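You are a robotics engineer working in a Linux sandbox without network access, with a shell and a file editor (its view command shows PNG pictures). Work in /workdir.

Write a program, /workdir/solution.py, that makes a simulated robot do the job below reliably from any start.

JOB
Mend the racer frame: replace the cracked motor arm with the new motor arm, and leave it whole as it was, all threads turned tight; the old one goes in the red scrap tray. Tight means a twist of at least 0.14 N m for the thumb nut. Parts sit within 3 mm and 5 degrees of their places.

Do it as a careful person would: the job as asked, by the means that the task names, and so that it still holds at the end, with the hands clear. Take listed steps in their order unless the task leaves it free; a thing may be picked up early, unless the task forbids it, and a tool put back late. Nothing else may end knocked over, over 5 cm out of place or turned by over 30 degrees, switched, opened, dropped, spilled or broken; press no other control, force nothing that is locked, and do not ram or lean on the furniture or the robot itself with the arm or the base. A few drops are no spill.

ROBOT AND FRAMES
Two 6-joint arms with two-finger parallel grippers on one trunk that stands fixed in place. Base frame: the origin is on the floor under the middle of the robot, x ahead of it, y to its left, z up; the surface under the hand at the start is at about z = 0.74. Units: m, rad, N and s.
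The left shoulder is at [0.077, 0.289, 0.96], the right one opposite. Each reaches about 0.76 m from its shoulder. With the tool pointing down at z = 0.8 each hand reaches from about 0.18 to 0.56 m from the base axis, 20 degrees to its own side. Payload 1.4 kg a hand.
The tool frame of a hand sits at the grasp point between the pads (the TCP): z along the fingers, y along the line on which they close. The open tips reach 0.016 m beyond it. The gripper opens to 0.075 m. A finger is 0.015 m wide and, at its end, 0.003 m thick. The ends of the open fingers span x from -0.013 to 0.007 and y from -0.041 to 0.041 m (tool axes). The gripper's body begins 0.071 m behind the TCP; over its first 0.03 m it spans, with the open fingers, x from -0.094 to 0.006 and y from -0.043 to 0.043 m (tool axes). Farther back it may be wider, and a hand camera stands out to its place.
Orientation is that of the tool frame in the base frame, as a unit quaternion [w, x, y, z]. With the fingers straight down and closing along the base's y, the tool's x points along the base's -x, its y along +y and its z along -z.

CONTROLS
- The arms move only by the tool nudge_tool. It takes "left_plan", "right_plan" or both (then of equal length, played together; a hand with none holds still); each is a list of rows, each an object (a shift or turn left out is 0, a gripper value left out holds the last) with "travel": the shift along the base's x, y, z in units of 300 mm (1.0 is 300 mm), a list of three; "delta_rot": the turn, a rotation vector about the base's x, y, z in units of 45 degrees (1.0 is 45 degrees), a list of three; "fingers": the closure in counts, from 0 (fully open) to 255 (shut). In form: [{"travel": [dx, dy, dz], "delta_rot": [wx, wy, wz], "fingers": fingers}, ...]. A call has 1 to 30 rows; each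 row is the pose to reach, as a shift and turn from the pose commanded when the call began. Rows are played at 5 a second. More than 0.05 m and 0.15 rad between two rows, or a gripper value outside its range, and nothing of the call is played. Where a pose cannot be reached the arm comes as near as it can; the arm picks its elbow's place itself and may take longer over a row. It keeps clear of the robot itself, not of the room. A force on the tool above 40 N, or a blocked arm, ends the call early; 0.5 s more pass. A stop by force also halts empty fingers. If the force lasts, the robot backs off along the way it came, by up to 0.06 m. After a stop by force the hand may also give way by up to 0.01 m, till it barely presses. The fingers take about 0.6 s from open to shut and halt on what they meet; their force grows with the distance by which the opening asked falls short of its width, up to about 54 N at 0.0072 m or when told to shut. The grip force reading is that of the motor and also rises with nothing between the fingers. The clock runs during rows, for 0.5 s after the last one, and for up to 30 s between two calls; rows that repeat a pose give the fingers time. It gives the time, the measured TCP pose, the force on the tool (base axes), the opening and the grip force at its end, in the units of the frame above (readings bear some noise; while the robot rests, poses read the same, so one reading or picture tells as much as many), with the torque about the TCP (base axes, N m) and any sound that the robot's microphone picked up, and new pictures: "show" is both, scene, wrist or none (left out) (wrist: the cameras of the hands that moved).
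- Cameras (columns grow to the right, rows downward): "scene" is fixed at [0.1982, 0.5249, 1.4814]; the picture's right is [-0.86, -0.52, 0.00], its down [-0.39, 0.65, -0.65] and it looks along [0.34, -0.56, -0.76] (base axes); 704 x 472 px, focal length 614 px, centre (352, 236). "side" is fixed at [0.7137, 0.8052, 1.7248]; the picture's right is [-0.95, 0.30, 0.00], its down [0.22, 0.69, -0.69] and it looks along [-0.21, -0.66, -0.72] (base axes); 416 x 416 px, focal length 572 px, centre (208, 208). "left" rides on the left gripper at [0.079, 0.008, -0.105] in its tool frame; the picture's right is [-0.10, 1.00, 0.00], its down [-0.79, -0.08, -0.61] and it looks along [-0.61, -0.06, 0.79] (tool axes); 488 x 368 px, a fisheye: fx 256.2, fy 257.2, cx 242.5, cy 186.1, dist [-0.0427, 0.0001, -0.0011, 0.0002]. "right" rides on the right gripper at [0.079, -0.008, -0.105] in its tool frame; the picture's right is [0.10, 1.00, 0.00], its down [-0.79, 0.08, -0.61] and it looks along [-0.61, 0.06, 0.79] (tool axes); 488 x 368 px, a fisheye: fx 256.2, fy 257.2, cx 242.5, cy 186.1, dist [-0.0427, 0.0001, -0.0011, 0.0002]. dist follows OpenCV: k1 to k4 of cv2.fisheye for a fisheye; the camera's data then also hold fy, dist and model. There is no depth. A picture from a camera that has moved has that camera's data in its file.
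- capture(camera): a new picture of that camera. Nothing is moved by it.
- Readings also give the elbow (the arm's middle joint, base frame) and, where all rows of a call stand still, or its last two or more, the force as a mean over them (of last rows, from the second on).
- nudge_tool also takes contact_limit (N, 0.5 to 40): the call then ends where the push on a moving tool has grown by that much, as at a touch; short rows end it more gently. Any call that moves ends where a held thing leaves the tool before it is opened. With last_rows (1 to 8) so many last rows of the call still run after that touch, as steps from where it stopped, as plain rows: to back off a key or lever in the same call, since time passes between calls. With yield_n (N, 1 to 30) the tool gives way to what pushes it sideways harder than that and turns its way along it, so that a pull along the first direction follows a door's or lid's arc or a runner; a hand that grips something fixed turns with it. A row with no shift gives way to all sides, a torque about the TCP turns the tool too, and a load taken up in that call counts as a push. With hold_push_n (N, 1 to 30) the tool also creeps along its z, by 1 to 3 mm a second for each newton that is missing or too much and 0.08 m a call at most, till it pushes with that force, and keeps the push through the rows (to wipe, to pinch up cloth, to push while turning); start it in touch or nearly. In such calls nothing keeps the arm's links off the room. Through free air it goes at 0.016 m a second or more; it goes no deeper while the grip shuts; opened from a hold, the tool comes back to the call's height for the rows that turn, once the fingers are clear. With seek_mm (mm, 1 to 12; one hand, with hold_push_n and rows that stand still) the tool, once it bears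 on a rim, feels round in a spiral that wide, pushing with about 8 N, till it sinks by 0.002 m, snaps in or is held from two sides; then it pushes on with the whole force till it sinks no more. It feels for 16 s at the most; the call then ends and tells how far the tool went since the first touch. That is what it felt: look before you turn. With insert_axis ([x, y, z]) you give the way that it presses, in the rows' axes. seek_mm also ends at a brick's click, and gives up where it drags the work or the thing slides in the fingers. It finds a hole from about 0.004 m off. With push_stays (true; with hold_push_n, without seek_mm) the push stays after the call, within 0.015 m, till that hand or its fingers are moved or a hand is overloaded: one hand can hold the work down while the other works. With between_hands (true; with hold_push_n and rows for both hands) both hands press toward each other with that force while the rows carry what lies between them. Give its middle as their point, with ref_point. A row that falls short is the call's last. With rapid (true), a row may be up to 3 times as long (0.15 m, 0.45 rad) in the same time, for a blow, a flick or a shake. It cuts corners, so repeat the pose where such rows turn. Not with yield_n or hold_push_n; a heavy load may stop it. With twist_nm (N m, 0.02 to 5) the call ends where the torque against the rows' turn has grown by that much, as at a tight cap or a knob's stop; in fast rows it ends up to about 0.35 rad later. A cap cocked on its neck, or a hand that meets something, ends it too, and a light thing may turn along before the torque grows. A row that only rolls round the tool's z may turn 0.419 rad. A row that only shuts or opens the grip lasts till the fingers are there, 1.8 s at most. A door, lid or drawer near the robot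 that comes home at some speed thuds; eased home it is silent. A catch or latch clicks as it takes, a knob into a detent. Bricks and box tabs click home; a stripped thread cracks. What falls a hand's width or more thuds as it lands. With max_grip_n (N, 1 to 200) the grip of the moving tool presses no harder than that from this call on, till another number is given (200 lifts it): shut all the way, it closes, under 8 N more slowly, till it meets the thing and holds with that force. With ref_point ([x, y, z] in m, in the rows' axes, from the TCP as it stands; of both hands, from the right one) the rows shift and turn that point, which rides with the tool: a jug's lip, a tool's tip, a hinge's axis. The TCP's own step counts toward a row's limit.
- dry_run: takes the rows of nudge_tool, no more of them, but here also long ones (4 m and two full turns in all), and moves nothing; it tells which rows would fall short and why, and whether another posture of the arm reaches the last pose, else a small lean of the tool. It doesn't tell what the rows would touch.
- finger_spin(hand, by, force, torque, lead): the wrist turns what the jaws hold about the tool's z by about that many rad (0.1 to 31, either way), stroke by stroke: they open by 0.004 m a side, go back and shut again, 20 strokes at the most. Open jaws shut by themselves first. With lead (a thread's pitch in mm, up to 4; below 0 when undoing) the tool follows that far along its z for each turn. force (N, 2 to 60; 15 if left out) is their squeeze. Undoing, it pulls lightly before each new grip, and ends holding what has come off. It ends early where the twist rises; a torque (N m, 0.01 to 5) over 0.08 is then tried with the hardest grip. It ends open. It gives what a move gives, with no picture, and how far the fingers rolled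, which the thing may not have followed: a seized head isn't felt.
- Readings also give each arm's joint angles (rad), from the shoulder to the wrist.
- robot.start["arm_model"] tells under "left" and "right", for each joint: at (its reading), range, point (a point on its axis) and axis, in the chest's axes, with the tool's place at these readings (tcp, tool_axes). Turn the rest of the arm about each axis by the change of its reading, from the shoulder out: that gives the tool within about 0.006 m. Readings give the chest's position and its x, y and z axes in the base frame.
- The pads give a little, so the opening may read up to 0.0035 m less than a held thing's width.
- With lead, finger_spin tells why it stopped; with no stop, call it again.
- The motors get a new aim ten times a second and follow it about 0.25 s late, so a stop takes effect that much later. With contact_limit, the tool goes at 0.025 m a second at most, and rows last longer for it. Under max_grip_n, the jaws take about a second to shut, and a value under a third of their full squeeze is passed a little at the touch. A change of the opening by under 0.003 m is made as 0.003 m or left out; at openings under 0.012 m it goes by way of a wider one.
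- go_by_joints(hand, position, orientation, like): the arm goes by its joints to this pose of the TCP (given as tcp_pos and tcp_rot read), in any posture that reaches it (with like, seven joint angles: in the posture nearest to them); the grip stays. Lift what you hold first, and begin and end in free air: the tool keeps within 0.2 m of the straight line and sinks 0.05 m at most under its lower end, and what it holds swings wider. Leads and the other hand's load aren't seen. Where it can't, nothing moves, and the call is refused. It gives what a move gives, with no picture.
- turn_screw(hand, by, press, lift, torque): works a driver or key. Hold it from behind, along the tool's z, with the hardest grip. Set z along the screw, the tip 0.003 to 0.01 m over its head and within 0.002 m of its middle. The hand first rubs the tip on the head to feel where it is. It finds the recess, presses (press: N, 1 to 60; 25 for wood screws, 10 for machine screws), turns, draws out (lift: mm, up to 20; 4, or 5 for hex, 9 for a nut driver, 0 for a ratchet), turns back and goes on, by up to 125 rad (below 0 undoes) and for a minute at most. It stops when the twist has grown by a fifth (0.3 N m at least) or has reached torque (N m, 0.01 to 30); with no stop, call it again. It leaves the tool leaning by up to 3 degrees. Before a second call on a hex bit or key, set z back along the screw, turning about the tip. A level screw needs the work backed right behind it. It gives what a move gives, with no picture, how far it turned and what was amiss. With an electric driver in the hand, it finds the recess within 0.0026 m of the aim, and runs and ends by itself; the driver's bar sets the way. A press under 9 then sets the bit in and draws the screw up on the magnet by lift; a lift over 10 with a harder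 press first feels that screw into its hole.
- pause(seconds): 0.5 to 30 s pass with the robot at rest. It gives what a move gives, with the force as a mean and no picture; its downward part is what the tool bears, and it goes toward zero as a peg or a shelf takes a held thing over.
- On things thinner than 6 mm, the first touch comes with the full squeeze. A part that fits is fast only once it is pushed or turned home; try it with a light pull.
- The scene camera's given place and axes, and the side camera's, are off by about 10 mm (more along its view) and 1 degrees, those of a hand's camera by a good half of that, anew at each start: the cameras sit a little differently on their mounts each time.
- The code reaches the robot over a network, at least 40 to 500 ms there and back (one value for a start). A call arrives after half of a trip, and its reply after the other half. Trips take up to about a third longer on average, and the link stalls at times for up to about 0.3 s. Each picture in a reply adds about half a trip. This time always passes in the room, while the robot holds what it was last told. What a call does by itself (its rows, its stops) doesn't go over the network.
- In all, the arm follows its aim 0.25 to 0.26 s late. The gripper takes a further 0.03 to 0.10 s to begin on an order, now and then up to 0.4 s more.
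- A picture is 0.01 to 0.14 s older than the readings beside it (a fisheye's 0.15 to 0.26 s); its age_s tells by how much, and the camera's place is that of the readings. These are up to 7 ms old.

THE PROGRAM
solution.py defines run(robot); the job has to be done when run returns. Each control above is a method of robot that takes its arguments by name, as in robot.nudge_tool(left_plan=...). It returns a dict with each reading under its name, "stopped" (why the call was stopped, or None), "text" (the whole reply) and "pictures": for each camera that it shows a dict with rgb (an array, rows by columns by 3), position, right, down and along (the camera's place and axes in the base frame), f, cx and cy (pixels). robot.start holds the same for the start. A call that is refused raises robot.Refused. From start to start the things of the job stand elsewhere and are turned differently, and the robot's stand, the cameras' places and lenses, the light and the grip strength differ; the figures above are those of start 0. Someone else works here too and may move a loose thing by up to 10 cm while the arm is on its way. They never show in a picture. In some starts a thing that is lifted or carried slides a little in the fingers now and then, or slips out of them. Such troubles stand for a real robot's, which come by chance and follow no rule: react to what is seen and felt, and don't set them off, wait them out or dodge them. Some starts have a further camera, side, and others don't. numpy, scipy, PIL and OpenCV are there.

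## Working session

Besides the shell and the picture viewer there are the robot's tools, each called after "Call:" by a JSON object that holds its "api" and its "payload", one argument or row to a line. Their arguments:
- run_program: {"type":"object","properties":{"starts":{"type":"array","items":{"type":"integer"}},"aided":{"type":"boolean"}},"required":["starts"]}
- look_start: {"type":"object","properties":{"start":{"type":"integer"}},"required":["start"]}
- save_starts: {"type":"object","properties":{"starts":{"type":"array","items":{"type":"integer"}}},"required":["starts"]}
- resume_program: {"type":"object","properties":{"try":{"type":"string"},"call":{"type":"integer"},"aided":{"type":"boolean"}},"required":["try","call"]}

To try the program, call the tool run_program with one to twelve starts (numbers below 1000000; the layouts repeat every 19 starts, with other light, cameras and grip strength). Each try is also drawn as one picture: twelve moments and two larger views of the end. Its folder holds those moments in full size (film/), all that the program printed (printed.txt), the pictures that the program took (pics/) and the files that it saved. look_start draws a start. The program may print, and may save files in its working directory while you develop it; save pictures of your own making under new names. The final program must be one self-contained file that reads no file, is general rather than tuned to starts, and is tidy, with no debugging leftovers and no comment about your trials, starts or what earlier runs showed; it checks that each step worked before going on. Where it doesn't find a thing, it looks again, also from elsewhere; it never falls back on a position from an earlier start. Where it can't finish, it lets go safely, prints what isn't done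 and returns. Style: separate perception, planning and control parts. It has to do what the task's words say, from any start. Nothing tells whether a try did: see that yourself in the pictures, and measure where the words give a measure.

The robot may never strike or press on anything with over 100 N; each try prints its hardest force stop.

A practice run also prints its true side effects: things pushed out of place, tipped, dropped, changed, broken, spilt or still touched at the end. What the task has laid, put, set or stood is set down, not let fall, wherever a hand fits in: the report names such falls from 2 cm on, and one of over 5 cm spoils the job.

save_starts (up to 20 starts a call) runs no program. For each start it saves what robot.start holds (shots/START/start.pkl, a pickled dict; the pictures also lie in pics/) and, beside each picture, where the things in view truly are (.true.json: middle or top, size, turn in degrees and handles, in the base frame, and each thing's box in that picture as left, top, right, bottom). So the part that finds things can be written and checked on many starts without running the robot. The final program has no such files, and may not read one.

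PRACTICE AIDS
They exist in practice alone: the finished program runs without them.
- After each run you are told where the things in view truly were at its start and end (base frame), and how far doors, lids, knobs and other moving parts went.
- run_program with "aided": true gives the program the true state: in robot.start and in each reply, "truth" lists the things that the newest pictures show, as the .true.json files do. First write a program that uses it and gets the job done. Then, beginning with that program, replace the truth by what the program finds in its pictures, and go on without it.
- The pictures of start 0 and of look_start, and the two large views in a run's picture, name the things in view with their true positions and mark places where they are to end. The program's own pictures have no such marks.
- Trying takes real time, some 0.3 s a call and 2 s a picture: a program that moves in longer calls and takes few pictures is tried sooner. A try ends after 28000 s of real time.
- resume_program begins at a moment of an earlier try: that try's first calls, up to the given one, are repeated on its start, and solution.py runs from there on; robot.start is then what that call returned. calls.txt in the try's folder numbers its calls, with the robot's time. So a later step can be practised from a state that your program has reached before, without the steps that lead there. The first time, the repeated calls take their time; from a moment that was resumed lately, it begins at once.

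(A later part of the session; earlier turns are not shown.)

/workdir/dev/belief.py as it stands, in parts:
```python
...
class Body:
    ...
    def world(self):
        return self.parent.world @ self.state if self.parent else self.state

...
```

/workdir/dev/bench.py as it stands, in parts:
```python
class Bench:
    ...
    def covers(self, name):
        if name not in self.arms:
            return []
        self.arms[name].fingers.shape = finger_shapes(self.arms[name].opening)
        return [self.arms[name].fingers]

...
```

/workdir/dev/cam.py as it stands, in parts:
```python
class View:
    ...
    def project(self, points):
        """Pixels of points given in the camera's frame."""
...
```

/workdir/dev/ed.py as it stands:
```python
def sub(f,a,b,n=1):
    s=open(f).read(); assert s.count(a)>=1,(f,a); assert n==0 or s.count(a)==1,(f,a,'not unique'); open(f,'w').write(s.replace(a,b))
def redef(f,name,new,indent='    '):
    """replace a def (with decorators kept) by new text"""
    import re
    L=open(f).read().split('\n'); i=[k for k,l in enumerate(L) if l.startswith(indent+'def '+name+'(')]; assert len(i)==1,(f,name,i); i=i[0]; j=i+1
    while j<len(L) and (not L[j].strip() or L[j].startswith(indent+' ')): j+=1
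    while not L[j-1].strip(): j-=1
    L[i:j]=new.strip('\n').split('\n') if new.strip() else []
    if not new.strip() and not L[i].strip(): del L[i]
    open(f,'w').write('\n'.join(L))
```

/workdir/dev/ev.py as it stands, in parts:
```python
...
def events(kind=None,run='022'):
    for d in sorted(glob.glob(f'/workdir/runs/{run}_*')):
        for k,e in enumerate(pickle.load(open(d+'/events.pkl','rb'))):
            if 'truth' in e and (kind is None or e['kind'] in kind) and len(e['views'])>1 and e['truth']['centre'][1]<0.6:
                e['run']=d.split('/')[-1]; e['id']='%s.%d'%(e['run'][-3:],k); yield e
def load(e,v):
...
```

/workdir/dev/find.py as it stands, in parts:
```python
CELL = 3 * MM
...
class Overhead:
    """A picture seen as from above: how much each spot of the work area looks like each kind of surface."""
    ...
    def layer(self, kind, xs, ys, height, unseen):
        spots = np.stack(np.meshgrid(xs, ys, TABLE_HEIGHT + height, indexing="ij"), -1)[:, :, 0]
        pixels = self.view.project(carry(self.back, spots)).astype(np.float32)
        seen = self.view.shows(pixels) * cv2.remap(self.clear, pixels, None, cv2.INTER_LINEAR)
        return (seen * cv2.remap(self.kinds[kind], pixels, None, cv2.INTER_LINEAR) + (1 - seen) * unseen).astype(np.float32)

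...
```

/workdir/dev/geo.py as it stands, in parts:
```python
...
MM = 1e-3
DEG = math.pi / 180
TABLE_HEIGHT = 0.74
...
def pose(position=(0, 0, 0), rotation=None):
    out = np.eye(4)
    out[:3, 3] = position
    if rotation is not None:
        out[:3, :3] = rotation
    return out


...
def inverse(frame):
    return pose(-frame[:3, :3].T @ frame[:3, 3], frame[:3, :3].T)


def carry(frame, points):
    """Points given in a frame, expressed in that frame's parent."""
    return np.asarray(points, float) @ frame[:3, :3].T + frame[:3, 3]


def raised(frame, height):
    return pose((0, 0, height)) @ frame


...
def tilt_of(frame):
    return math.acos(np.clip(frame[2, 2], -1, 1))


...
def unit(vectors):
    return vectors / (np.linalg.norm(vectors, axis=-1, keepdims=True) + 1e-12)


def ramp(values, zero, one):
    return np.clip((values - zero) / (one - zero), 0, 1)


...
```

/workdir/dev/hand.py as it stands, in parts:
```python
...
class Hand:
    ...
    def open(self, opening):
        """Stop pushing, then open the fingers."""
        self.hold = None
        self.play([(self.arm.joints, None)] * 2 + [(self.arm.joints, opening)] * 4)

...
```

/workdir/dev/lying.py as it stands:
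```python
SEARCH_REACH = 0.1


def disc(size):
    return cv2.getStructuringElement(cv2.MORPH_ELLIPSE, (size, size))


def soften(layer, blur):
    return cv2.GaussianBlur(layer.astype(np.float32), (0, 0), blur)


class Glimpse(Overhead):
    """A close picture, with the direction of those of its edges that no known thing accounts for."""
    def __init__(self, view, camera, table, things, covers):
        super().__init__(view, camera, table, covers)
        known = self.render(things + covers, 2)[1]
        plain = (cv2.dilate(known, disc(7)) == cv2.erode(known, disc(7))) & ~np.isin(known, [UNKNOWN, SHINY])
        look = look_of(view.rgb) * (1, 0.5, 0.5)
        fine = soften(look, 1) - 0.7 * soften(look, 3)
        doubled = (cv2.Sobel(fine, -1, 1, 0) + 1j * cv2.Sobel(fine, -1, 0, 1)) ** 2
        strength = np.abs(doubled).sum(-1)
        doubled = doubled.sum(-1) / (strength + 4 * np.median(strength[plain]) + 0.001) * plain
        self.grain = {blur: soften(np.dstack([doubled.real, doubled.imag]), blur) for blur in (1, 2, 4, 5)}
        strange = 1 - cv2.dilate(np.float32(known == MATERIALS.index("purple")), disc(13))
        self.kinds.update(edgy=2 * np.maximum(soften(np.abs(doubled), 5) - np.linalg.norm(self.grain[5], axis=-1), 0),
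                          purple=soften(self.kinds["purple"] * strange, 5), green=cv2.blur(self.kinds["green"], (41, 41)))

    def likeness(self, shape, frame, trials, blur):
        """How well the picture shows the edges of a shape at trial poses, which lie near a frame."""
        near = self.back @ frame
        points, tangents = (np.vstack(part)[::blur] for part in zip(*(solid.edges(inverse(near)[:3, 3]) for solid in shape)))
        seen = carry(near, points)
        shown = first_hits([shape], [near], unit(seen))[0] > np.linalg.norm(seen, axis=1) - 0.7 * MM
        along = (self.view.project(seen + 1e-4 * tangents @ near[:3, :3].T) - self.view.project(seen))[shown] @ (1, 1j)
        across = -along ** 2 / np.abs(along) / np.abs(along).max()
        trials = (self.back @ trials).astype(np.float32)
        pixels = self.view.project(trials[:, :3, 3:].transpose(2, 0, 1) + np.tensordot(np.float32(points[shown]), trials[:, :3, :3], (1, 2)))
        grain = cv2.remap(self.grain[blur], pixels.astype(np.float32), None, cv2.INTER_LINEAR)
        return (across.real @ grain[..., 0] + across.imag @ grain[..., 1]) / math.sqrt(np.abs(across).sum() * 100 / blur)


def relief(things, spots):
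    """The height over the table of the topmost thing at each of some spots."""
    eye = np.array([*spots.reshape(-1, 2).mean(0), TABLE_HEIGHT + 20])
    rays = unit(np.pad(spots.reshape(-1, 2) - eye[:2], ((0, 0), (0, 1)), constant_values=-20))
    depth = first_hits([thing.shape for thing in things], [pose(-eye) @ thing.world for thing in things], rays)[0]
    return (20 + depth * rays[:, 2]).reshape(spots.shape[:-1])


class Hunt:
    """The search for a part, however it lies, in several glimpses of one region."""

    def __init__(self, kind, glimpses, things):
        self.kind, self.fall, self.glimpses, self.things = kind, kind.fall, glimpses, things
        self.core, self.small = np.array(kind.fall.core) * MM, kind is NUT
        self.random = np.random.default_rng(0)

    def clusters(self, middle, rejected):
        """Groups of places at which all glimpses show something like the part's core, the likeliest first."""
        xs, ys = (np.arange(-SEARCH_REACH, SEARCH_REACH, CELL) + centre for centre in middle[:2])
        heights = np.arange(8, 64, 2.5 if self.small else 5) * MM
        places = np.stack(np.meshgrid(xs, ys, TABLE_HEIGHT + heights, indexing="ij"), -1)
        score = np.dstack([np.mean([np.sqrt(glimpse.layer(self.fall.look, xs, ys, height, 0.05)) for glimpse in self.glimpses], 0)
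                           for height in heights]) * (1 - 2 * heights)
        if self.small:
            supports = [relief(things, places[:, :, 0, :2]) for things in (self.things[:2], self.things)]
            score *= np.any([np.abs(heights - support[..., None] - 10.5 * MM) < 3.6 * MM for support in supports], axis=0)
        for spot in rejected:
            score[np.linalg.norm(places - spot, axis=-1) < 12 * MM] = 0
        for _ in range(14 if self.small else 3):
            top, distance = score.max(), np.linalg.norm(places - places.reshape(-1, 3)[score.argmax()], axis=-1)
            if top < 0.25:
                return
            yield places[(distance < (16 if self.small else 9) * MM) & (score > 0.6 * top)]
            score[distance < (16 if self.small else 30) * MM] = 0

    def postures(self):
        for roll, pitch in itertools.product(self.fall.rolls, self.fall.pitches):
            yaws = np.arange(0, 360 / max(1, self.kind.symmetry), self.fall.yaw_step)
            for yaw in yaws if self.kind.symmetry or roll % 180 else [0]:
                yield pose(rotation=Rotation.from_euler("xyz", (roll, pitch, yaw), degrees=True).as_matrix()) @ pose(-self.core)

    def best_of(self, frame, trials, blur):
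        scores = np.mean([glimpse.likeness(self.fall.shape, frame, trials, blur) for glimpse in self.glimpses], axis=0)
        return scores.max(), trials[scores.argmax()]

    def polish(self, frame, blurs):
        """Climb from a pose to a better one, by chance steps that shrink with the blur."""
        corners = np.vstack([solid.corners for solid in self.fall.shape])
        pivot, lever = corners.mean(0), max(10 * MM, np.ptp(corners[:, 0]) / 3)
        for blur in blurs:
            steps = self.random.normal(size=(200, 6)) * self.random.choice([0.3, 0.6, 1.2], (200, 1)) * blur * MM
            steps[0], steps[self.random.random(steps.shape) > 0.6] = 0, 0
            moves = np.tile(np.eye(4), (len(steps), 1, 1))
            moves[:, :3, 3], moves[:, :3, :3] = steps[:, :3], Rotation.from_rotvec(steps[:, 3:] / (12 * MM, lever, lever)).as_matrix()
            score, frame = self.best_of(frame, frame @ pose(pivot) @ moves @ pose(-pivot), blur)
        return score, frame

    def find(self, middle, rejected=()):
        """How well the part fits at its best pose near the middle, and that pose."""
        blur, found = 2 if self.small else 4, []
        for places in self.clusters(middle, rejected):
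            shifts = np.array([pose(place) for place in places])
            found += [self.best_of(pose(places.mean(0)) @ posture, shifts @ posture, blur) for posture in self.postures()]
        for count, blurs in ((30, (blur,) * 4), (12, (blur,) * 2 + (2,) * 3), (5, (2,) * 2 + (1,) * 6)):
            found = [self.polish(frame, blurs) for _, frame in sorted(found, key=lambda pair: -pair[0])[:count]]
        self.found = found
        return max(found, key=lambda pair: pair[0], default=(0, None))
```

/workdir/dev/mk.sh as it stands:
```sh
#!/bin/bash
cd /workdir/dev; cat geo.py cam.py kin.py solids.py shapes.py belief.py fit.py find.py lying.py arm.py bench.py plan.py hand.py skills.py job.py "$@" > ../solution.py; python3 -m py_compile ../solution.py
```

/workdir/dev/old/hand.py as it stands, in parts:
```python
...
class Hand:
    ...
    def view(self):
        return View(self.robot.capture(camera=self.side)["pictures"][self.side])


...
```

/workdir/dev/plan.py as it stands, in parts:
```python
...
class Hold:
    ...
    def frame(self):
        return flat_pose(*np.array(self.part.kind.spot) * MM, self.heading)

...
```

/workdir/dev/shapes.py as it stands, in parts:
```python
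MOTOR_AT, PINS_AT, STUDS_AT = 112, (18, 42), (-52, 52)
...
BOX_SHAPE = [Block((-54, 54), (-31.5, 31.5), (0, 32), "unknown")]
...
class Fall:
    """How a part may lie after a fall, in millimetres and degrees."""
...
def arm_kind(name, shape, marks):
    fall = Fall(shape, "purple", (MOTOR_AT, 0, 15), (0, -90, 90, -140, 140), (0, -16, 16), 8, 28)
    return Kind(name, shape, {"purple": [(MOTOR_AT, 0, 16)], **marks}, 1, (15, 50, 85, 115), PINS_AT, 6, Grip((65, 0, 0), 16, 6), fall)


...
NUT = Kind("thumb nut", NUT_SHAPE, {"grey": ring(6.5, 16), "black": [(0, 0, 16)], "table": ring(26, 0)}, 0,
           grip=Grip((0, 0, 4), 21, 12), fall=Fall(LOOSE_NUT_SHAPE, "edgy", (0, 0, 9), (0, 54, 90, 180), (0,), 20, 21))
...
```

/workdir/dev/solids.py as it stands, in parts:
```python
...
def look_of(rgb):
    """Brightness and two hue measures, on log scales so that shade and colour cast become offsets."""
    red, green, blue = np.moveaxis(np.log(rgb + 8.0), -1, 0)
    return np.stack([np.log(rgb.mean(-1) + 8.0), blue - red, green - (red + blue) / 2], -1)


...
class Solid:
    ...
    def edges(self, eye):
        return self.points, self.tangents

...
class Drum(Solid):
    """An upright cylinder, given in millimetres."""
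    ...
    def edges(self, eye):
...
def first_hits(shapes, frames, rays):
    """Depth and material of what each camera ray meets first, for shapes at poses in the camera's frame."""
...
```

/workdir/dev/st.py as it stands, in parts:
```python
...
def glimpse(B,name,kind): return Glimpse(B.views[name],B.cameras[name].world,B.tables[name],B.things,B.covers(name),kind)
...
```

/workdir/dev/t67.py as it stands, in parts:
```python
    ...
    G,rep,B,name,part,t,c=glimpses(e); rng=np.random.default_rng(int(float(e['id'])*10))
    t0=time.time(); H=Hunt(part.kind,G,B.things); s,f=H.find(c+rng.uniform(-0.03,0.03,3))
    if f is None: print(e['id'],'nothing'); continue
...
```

View /workdir/v/s.png

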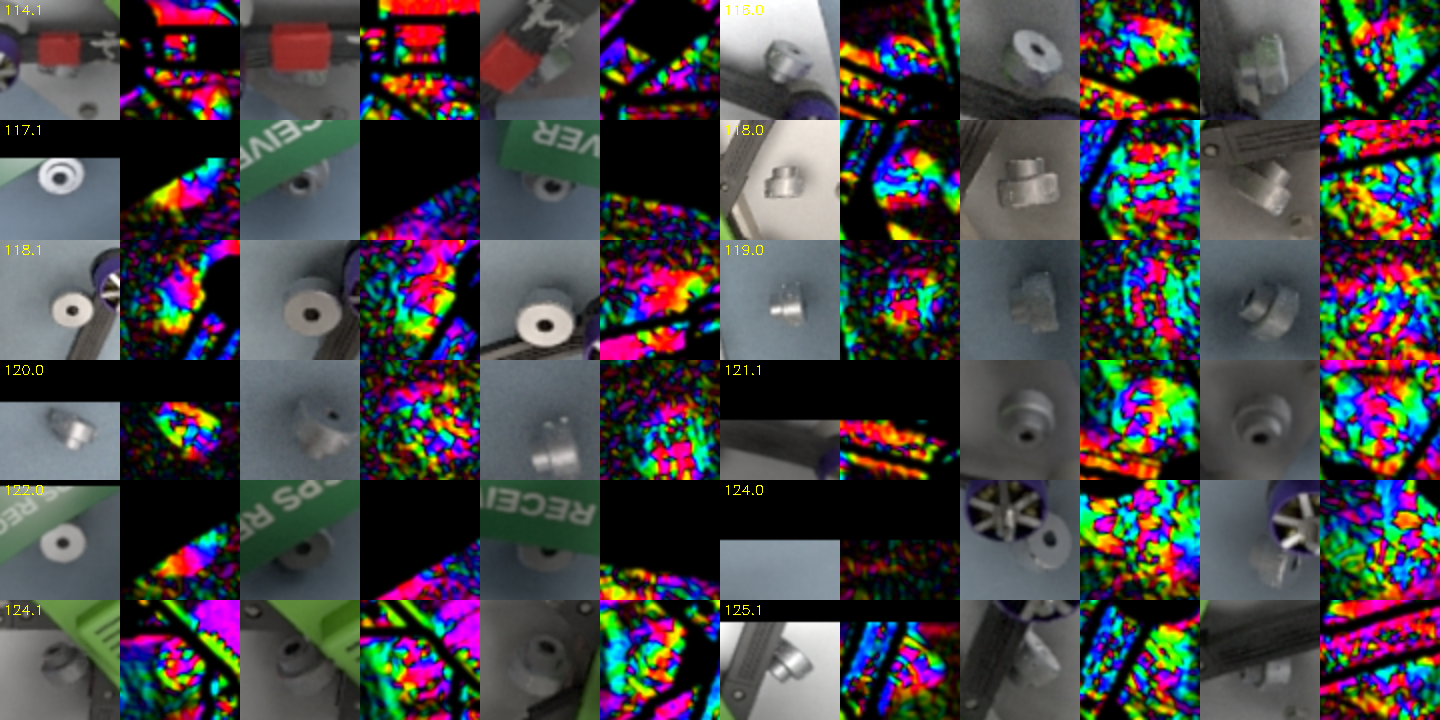

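```bash
cd /workdir/dev; cat > e2.py <<'E'
from ed import *
redef('lying.py','likeness','''
    def likeness(self, shape, frame, trials, blur):
        """How well the picture shows the edges of a shape at trial poses, which lie near a frame."""
        near = self.back @ frame
        points, tangents = (np.vstack(part)[::blur] for part in zip(*(solid.edges(inverse(near)[:3, 3]) for solid in shape)))
        seen = carry(near, points)
        shown = first_hits([shape], [near], unit(seen))[0] > np.linalg.norm(seen, axis=1) - 0.7 * MM
        along = (self.view.project(seen + 1e-4 * tangents @ near[:3, :3].T) - self.view.project(seen))[shown] @ (1, 1j)
        across = -along ** 2 / np.abs(along) / np.abs(along).max()
        seen = carry_all(self.back @ trials, points[shown])
        pixels = self.view.project(seen).astype(np.float32)
        clear = cv2.remap(self.depth, pixels, None, cv2.INTER_NEAREST) > np.linalg.norm(seen, axis=-1) - 6 * MM
        grain = cv2.remap(self.grain[blur], pixels, None, cv2.INTER_LINEAR) * clear[..., None]
        return (across.real @ grain[..., 0] + across.imag @ grain[..., 1]) / math.sqrt(np.abs(across).sum() * 100 / blur)
''')
sub('lying.py','''        known = self.render(things + covers, 2)[1]
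''','''        self.depth, known = self.render([thing for thing in things if thing.shape is not BOX_SHAPE] + covers, 2)
''')
sub('lying.py','''        look = look_of(view.rgb) * (1, 0.5, 0.5)
''','''        plain &= cv2.dilate(cv2.morphologyEx(cv2.medianBlur(self.kinds["teal"], 5), cv2.MORPH_CLOSE, disc(21)), disc(7)) < 0.5
        look = look_of(view.rgb) * (1, P['hue'], P['hue'])
''')
sub('lying.py',"fine = soften(look, 1) - 0.7 * soften(look, 3)","fine = soften(look, P['s']) - P['k'] * soften(look, P['w'])")
sub('lying.py',"strength + 4 * np.median(strength[plain]) + 0.001)","strength + P['m'] * np.median(strength[plain]) + P['c'])")
sub('lying.py',"SEARCH_REACH = 0.1\n","SEARCH_REACH = 0.1\nP=dict(hue=0.5,s=1,k=0.7,w=3,m=4,c=0.001,top=0.15)\n")
sub('geo.py','''def raised(''','''def carry_all(frames, points):
    """Points carried by each of several frames, in the shape (points, frames, 3)."""
    frames = frames.astype(np.float32)
    return np.tensordot(np.float32(points), frames[:, :3, :3], (1, 2)) + frames[:, :3, 3]


def raised(''')
s=open('lying.py').read(); i=s.index('class Hunt'); j=s.index('    def postures')
s=s[:i]+'''class Hunt:
    """The search for a part, however it lies, in several glimpses of one region."""

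    def __init__(self, kind, glimpses, middle, floors, things):
        self.kind, self.fall, self.glimpses = kind, kind.fall, glimpses
        self.core, self.small = np.array(kind.fall.core) * MM, kind is NUT
        self.corners = np.vstack([solid.corners[::2] if len(solid.corners) > 8 else solid.points[::3] for solid in kind.fall.shape if len(solid.points)])
        self.middle, self.random = middle[:2], np.random.default_rng(0)
        self.reliefs = [relief(group, self.middle + np.moveaxis(np.mgrid[-80:81, -80:81], 0, -1) * CELL) for group in (floors, things)]

    def heights(self, points):
        """How high points lie over the floor under them, and over the topmost thing there."""
        i, j = np.moveaxis(np.clip(np.round((points[..., :2] - self.middle) / CELL).astype(int) + 80, 0, 160), -1, 0)
        return [points[..., 2] - TABLE_HEIGHT - heights[i, j] for heights in self.reliefs]

    def oddness(self, trials):
        """How much speaks against poses: that the part is sunk in the floor, floats, or perches on something."""
        over_floor, over_top = (heights.min(0) for heights in self.heights(carry_all(trials, self.corners)))
        return (ramp(over_floor, -2 * MM, -12 * MM) + ramp(over_top, 2 * MM, 12 * MM)) / 2 + P['top'] * ramp(over_floor, 3 * MM, 8 * MM)

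    def clusters(self, rejected):
        """Groups of places at which all glimpses show something like the part's core, the likeliest first."""
        xs, ys = (np.arange(-SEARCH_REACH, SEARCH_REACH, CELL) + centre for centre in self.middle)
        heights = np.arange(8, 64, 2.5 if self.small else 5) * MM
        places = np.stack(np.meshgrid(xs, ys, TABLE_HEIGHT + heights, indexing="ij"), -1)
        score = np.dstack([np.mean([np.sqrt(glimpse.layer(self.fall.look, xs, ys, height, 0.05)) for glimpse in self.glimpses], 0)
                           for height in heights]) * (1 - 2 * heights)
        if self.small:
            on_floor, on_top = (np.abs(over - 10 * MM) < 3 * MM for over in self.heights(places))
            score *= np.maximum(on_floor, 0.7 * on_top)
        for spot in rejected:
            score[np.linalg.norm(places - spot, axis=-1) < 12 * MM] = 0
        for _ in range(30 if self.small else 3):
            top, distance = score.max(), np.linalg.norm(places - places.reshape(-1, 3)[score.argmax()], axis=-1)
            if top < 0.25:
                return
            yield places[(distance < 16 * MM) & (score > (0.5 if self.small else 0.8) * top)]
            score[distance < (16 if self.small else 30) * MM] = 0

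'''+s[j:]
s=s.replace("for glimpse in self.glimpses], axis=0)\n        return scores","for glimpse in self.glimpses], axis=0)\n        scores -= self.oddness(trials)\n        return scores")
s=s.replace("def find(self, middle, rejected","def find(self, rejected").replace("self.clusters(middle, rejected)","self.clusters(rejected)")
s=s.replace('''        corners = np.vstack([solid.corners for solid in self.fall.shape])
        pivot, lever = corners.mean(0), max(10 * MM, np.ptp(corners[:, 0]) / 3)
''','''        pivot, lever = self.corners.mean(0), max(10 * MM, np.ptp(self.corners[:, 0]) / 3)
''')
open('lying.py','w').write(s)
sub('t67.py',"H=Hunt(part.kind,G,B.things); s,f=H.find(c+rng.uniform(-0.03,0.03,3))","H=Hunt(part.kind,G,c+rng.uniform(-0.03,0.03,3),[B.table,B.jig,B.tray],B.things); s,f=H.find()")
E
python3 e2.py; cat > t69.py <<'E'
# grain tuning: contrast between the true nut and the best false place, coarse stage + light polish
exec(open('/workdir/dev/t67.py').read().split("if __name__=='__main__':\n  ims")[0])
EV=[]
for e in events(['thumb nut']):
    V=[]
    for v in (1,2):
        rep,B,name,part,t,c=load(e,v); B.box.placed=False
        fz=lambda L:[type('T',(),dict(shape=b.shape,world=b.world.copy())) for b in L]
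        V.append((B.views[name],B.cameras[name].world.copy(),B.tables[name],fz(B.things),fz(B.covers(name))))
    EV.append((e['id'],V,c,t.get('tilt',0),fz([B.table,B.jig,B.tray]),fz(B.things)))
_r=Overhead.render; C={}
def render(s,b,st):
    k=(id(s.view),st)
    if k not in C: C[k]=_r(s,b,st)
    return C[k]
Overhead.render=render
P0=dict(P)
for ch in sys.argv[1:]:
    P.update(P0); P.update(eval('dict(%s)'%ch)); out=[]; good=0
    for id_,V,c,tilt,fl,th in EV:
        H=Hunt(NUT,[Glimpse(*v) for v in V],c,fl,th); found=[]
        for pl in H.clusters([]):
            sh=np.array([pose(p) for p in pl]); found+=[H.best_of(pose(pl.mean(0))@p,sh@p,2) for p in H.postures()]
        found.sort(key=lambda o:-o[0]); near=lambda f: np.linalg.norm(carry(f,H.core)-c)<0.016
        T=[H.polish(f,(2,2,1,1)) for s,f in [o for o in found if near(o[1])][:5]]+[(0,np.eye(4))]; F=[H.polish(f,(2,2,1,1)) for s,f in [o for o in found if not near(o[1])][:5]]+[(0.05,None)]
        s,f=max(T,key=lambda o:o[0]); sf=max(o[0] for o in F if o[1] is None or not near(o[1])); cls=abs(tilt_of(f)/DEG-tilt)<25
        out.append((s,sf,cls))
    o=np.array(out,float); print(ch,'win',(o[:,0]>o[:,1]).sum(),'cls',int(o[:,2].sum()),'both',((o[:,0]>o[:,1])&(o[:,2]>0)).sum(),'true %.2f false %.2f ratio %.2f'%(np.median(o[:,0]),np.median(o[:,1]),np.mean(np.clip(np.log((o[:,0]+.01)/o[:,1]),-.5,.5))),' '.join(e[0] for e,r in zip(EV,o) if r[0]<=r[1] or not r[2]),flush=True)
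E
export OMP_NUM_THREADS=1 OPENBLAS_NUM_THREADS=1; (python3 t69.py m=4 m=12,c=0.005 k=1,w=2,m=12 hue=1.5,m=12 > /tmp/n.txt 2>&1 &) ; timeout 560 python3 t69.py m=30,c=0.02 k=1,w=2,m=30 k=1,w=1.6,s=0.8,m=8 k=0.9,w=2.5,m=8,c=0.002 > /tmp/a.txt 2>&1; sleep 15; cat /tmp/n.txt /tmp/a.txt
```

```text
m=4 win 18 cls 20 both 17 true 0.48 false 0.30 ratio 0.28 114.1 118.1 120.0 122.0 124.0 125.1
m=12,c=0.005 win 17 cls 21 both 17 true 0.46 false 0.28 ratio 0.27 114.1 117.1 120.0 122.0 124.0 125.1
k=1,w=2,m=12 win 17 cls 18 both 14 true 0.40 false 0.25 ratio 0.25 114.1 117.1 118.1 119.1 120.0 122.0 122.1 124.0 125.1
hue=1.5,m=12 win 18 cls 19 both 17 true 0.46 false 0.27 ratio 0.26 114.1 118.1 120.0 122.0 124.0 125.1
m=30,c=0.02 win 19 cls 21 both 18 true 0.40 false 0.24 ratio 0.29 114.1 120.0 122.0 124.0 125.1
k=1,w=2,m=30 win 17 cls 20 both 15 true 0.37 false 0.24 ratio 0.24 114.1 117.1 118.1 120.0 122.0 122.1 124.0 125.1
k=1,w=1.6,s=0.8,m=8 win 16 cls 20 both 14 true 0.40 false 0.25 ratio 0.25 114.1 115.1 117.1 118.1 120.0 122.0 122.1 124.0 125.1
k=0.9,w=2.5,m=8,c=0.002 win 17 cls 20 both 15 true 0.45 false 0.30 ratio 0.25 114.1 117.1 118.1 120.0 122.0 122.1 124.0 125.1
```

```bash
cd /workdir/dev; export OMP_NUM_THREADS=1 OPENBLAS_NUM_THREADS=1; (python3 t69.py m=30,c=0.06 m=30,c=0.02,hue=1.2 m=20,c=0.04,hue=1.2,k=0.4 > /tmp/n.txt 2>&1 &) ; timeout 560 python3 t69.py m=10,c=0.03,hue=1 m=20,c=0.02,k=0.4,hue=1 m=20,c=0.02,s=0.7,hue=1 > /tmp/a.txt 2>&1; sleep 15; cat /tmp/n.txt /tmp/a.txt; sed -i "s/^P=dict(.*/P=dict(hue=1,s=1,k=0.7,w=3,m=20,c=0.02,top=0.15)/" lying.py; (python3 t67.py p > /tmp/n.txt 2>&1 &) ; timeout 400 python3 t67.py a > /tmp/a.txt 2>&1; cat /tmp/n.txt | cut -c1-70; echo; cat /tmp/a.txt | cut -c1-70
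```

```text
m=30,c=0.06 win 19 cls 23 both 19 true 0.36 false 0.20 ratio 0.32 114.1 120.0 124.0 125.1
m=30,c=0.02,hue=1.2 win 19 cls 22 both 18 true 0.40 false 0.25 ratio 0.28 114.1 120.0 122.0 124.0 125.1
m=20,c=0.04,hue=1.2,k=0.4 win 19 cls 20 both 18 true 0.41 false 0.25 ratio 0.27 114.1 120.0 122.0 124.0 125.1
m=10,c=0.03,hue=1 win 19 cls 21 both 18 true 0.43 false 0.26 ratio 0.29 114.1 120.0 122.0 124.0 125.1
m=20,c=0.02,k=0.4,hue=1 win 17 cls 21 both 17 true 0.43 false 0.27 ratio 0.24 114.1 117.1 120.0 122.0 124.0 125.1
m=20,c=0.02,s=0.7,hue=1 win 17 cls 23 both 17 true 0.40 false 0.25 ratio 0.25 114.1 117.1 120.0 122.0 124.0 125.1
114.2     1.06 next 0.00 tilt 2/0 [-3 -3  1] z10 5s
115.2     1.05 next 0.00 tilt 11/11 [-1  2  0] z23 5s
116.2     1.05 next 0.00 tilt 1/0 [1 3 0] z10 5s
117.2     1.19 next 0.00 tilt 1/0 [0 5 1] z10 5s
118.2     1.04 next 0.00 tilt 1/0 [0 3 1] z10 4s
119.2     0.61 next 0.00 tilt 13/15 [ 2 -1 -2] z27 3s
120.2     0.79 next 0.00 tilt 12/11 [ 1 -1 -3] z37 5s
121.2     1.13 next 0.00 tilt 1/0 [-2  6  3] z10 5s
122.2     1.01 next 0.00 tilt 15/16 [-1  1  0] z27 5s
123.2     1.14 next 0.00 tilt 2/0 [0 3 1] z10 5s
124.2     0.98 next 0.00 tilt 15/16 [ 0  1 -1] z28 5s
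125.2     1.06 next 0.00 tilt 0/0 [ 1  2 -1] z10 4s

114.3     0.54 next 0.38 tilt 56/66 [ 0  8 -2] z22 10s
114.4 XXX 0.51 next 0.00 tilt 16/0 [  0  -1 -11] z47 11s
115.3     0.54 next 0.00 tilt 135/137 [ 1 -1 -1] z23 11s
115.4     0.43 next 0.33 tilt 90/92 [ 1  0 -1] z24 10s
116.3     1.00 next 0.00 tilt 1/0 [-3 -2  1] z17 10s
116.4     0.70 next 0.00 tilt 92/93 [-1  0  0] z14 11s
117.3     0.88 next 0.00 tilt 22/23 [-1  0  1] z44 11s
117.4 XXX 1.02 next 0.00 tilt 9/17 [-5  4 12] z38 5s
118.3     0.66 next 0.46 tilt 91/93 [ 1 -1 -2] z14 9s
118.4 XXX 0.71 next 0.67 tilt 16/0 [-5  4 15] z17 8s
119.3 XXX 0.88 next 0.00 tilt 33/0 [-9  5  4] z17 7s
119.4     0.86 next 0.00 tilt 1/0 [-1  4  2] z17 8s
120.3     0.81 next 0.00 tilt 6/6 [3 1 0] z29 10s
120.4     0.59 next 0.00 tilt 89/90 [ 0 -1  0] z31 11s
121.3     0.76 next 0.00 tilt 142/137 [ 0  1 -1] z23 6s
121.4     0.65 next 0.53 tilt 6/6 [ 4 -1 -3] z44 10s
122.3 XXX 0.54 next 0.50 tilt 150/16 [  3 -13 -28] z50 9s
123.3     1.08 next 0.00 tilt 2/0 [-2 -2  2] z17 12s
123.4 XXX 0.77 next 0.77 tilt 130/0 [61 55  0] z17 7s
124.3     0.47 next 0.00 tilt 0/0 [ 5  3 -1] z17 10s
124.4     1.11 next 0.94 tilt 3/0 [2 3 2] z17 10s
125.3     1.03 next 0.00 tilt 92/93 [-1  0  1] z11 9s
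```

```bash
cd /workdir/dev; cat > e3.py <<'E'
from ed import *
redef('lying.py','polish','''
    def polish(self, frame, blurs):
        """Climb from a pose to a better one: each round of chance trials is spread like the best of the round before."""
        pivot, lever = self.corners.mean(0), max(10 * MM, np.ptp(self.corners[:, 0]) / 3)
        scatter = np.eye(6) * (blurs[0] * MM) ** 2
        for blur in blurs:
            steps = np.vstack([np.zeros(6), self.random.multivariate_normal(np.zeros(6), scatter, 200)])
            moves = np.tile(np.eye(4), (len(steps), 1, 1))
            moves[:, :3, 3], moves[:, :3, :3] = steps[:, :3], Rotation.from_rotvec(steps[:, 3:] / (12 * MM, lever, lever)).as_matrix()
            trials = frame @ pose(pivot) @ moves @ pose(-pivot)
            scores = self.scores(frame, trials, blur)
            best = steps[np.argsort(-scores)[:20]]
            frame, scatter = trials[scores.argmax()], best.T @ best / len(best) + np.eye(6) * (0.1 * blur * MM) ** 2
        return scores.max(), frame
''')
redef('lying.py','best_of','''
    def scores(self, frame, trials, blur):
        return np.mean([glimpse.likeness(self.fall.shape, frame, trials, blur) for glimpse in self.glimpses], 0) - self.oddness(trials)

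    def best_of(self, frame, trials, blur):
        scores = self.scores(frame, trials, blur)
        return scores.max(), trials[scores.argmax()]
''')
sub('lying.py',"((30, (blur,) * 4), (12, (blur,) * 2 + (2,) * 3), (5, (2,) * 2 + (1,) * 6))","((40, (blur,) * 4), (15, (blur,) * 3 + (2,) * 5), (6, (2,) * 4 + (1,) * 8))")
sub('shapes.py',"fall = Fall(shape, ","fall = Fall(shape + [Drum(MOTOR_AT, 0, 2.5, (23.5, 35), \"shiny\")], ")
sub('lying.py',"m=20,c=0.02","m=25,c=0.06")
E
python3 e3.py; export OMP_NUM_THREADS=1 OPENBLAS_NUM_THREADS=1; (python3 t67.py n > /tmp/n.txt 2>&1 &) ; timeout 570 python3 t67.py a > /tmp/a.txt 2>&1; cat /tmp/n.txt | cut -c1-70; echo; cat /tmp/a.txt | cut -c1-70
```

```text
114.0     0.48 next 0.38 tilt 173/180 [ 0  0 -1] z8 4s
114.1 XXX 0.29 next 0.26 tilt 57/59 [ 80 -97  20] z16 5s
115.0     0.51 next 0.40 tilt 177/180 [-1  5  0] z8 4s
115.1     0.57 next 0.51 tilt 177/180 [ 0  2 -1] z8 5s
116.0     0.29 next 0.18 tilt 90/90 [1 2 0] z17 5s
116.1     0.43 next 0.35 tilt 176/180 [ 1  6 -1] z8 4s
117.0     0.61 next 0.49 tilt 177/180 [1 5 0] z8 3s
117.1     0.37 next 0.29 tilt 174/180 [-2  2  0] z8 3s
118.0 XXX 0.20 next 0.00 tilt 41/54 [  7 -53  18] z16 5s
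118.1 XXX 0.42 next 0.39 tilt 36/0 [6 5 0] z8 4s
119.0     0.29 next 0.20 tilt 94/90 [2 2 0] z11 4s
119.1     0.57 next 0.48 tilt 3/0 [ 2  3 -1] z8 4s
120.0 XXX 0.24 next 0.22 tilt 50/90 [61 52 -1] z11 4s
120.1     0.35 next 0.26 tilt 86/90 [3 2 0] z11 5s
121.0     0.40 next 0.00 tilt 92/90 [-2  1  0] z11 5s
121.1     0.30 next 0.24 tilt 172/180 [ 1  1 -1] z14 5s
122.0 XXX 0.34 next 0.32 tilt 156/0 [1 0 1] z8 4s
122.1     0.42 next 0.36 tilt 25/29 [-1  0 -1] z16 5s
123.0     0.33 next 0.00 tilt 59/54 [ 1  4 -1] z10 4s
124.0 XXX 0.19 next 0.16 tilt 82/59 [-47 -45  -1] z10 4s
124.1     0.35 next 0.27 tilt 90/90 [ 1 -1 -1] z17 5s
125.0     0.31 next 0.00 tilt 57/54 [ 4  3 -1] z10 4s
125.1 XXX 0.25 next 0.21 tilt 129/103 [89 88 -7] z18 5s

114.3     0.48 next 0.43 tilt 55/66 [ 0  8 -1] z22 11s
114.4 XXX 0.45 next 0.00 tilt 19/0 [  1  -1 -13] z47 13s
115.3     0.50 next 0.00 tilt 135/137 [ 1 -1 -1] z23 13s
115.4 XXX 0.62 next 0.39 tilt 131/92 [105  27 -19] z24 12s
116.3     0.91 next 0.00 tilt 0/0 [-3 -2  1] z17 11s
116.4     0.65 next 0.00 tilt 93/93 [-1  0 -1] z14 13s
117.3     0.81 next 0.00 tilt 22/23 [-1  0  1] z44 12s
117.4 XXX 0.94 next 0.00 tilt 9/17 [-5  4 12] z38 7s
118.3     0.65 next 0.46 tilt 92/93 [ 2 -1 -3] z14 10s
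118.4 XXX 0.65 next 0.59 tilt 16/0 [-5  3 16] z17 10s
119.3 XXX 0.89 next 0.00 tilt 30/0 [-9  5  4] z17 9s
119.4     0.79 next 0.00 tilt 1/0 [-1  4  2] z17 11s
120.3     0.75 next 0.00 tilt 6/6 [3 1 0] z29 12s
120.4     0.55 next 0.00 tilt 89/90 [ 0 -1  0] z31 14s
121.3     0.71 next 0.00 tilt 140/137 [0 1 0] z23 8s
121.4 XXX 0.52 next 0.46 tilt 160/6 [  4  -3 -21] z44 12s
122.3     0.55 next 0.50 tilt 23/16 [ 0 -3 -6] z50 11s
123.3     1.00 next 0.00 tilt 1/0 [-2 -2  2] z17 13s
123.4     0.70 next 0.67 tilt 6/0 [0 3 9] z17 9s
124.3     0.41 next 0.34 tilt 4/0 [4 2 0] z17 12s
124.4     1.00 next 0.88 tilt 6/0 [1 3 3] z17 13s
125.3     0.95 next 0.00 tilt 92/93 [-1  0  1] z11 12s
```

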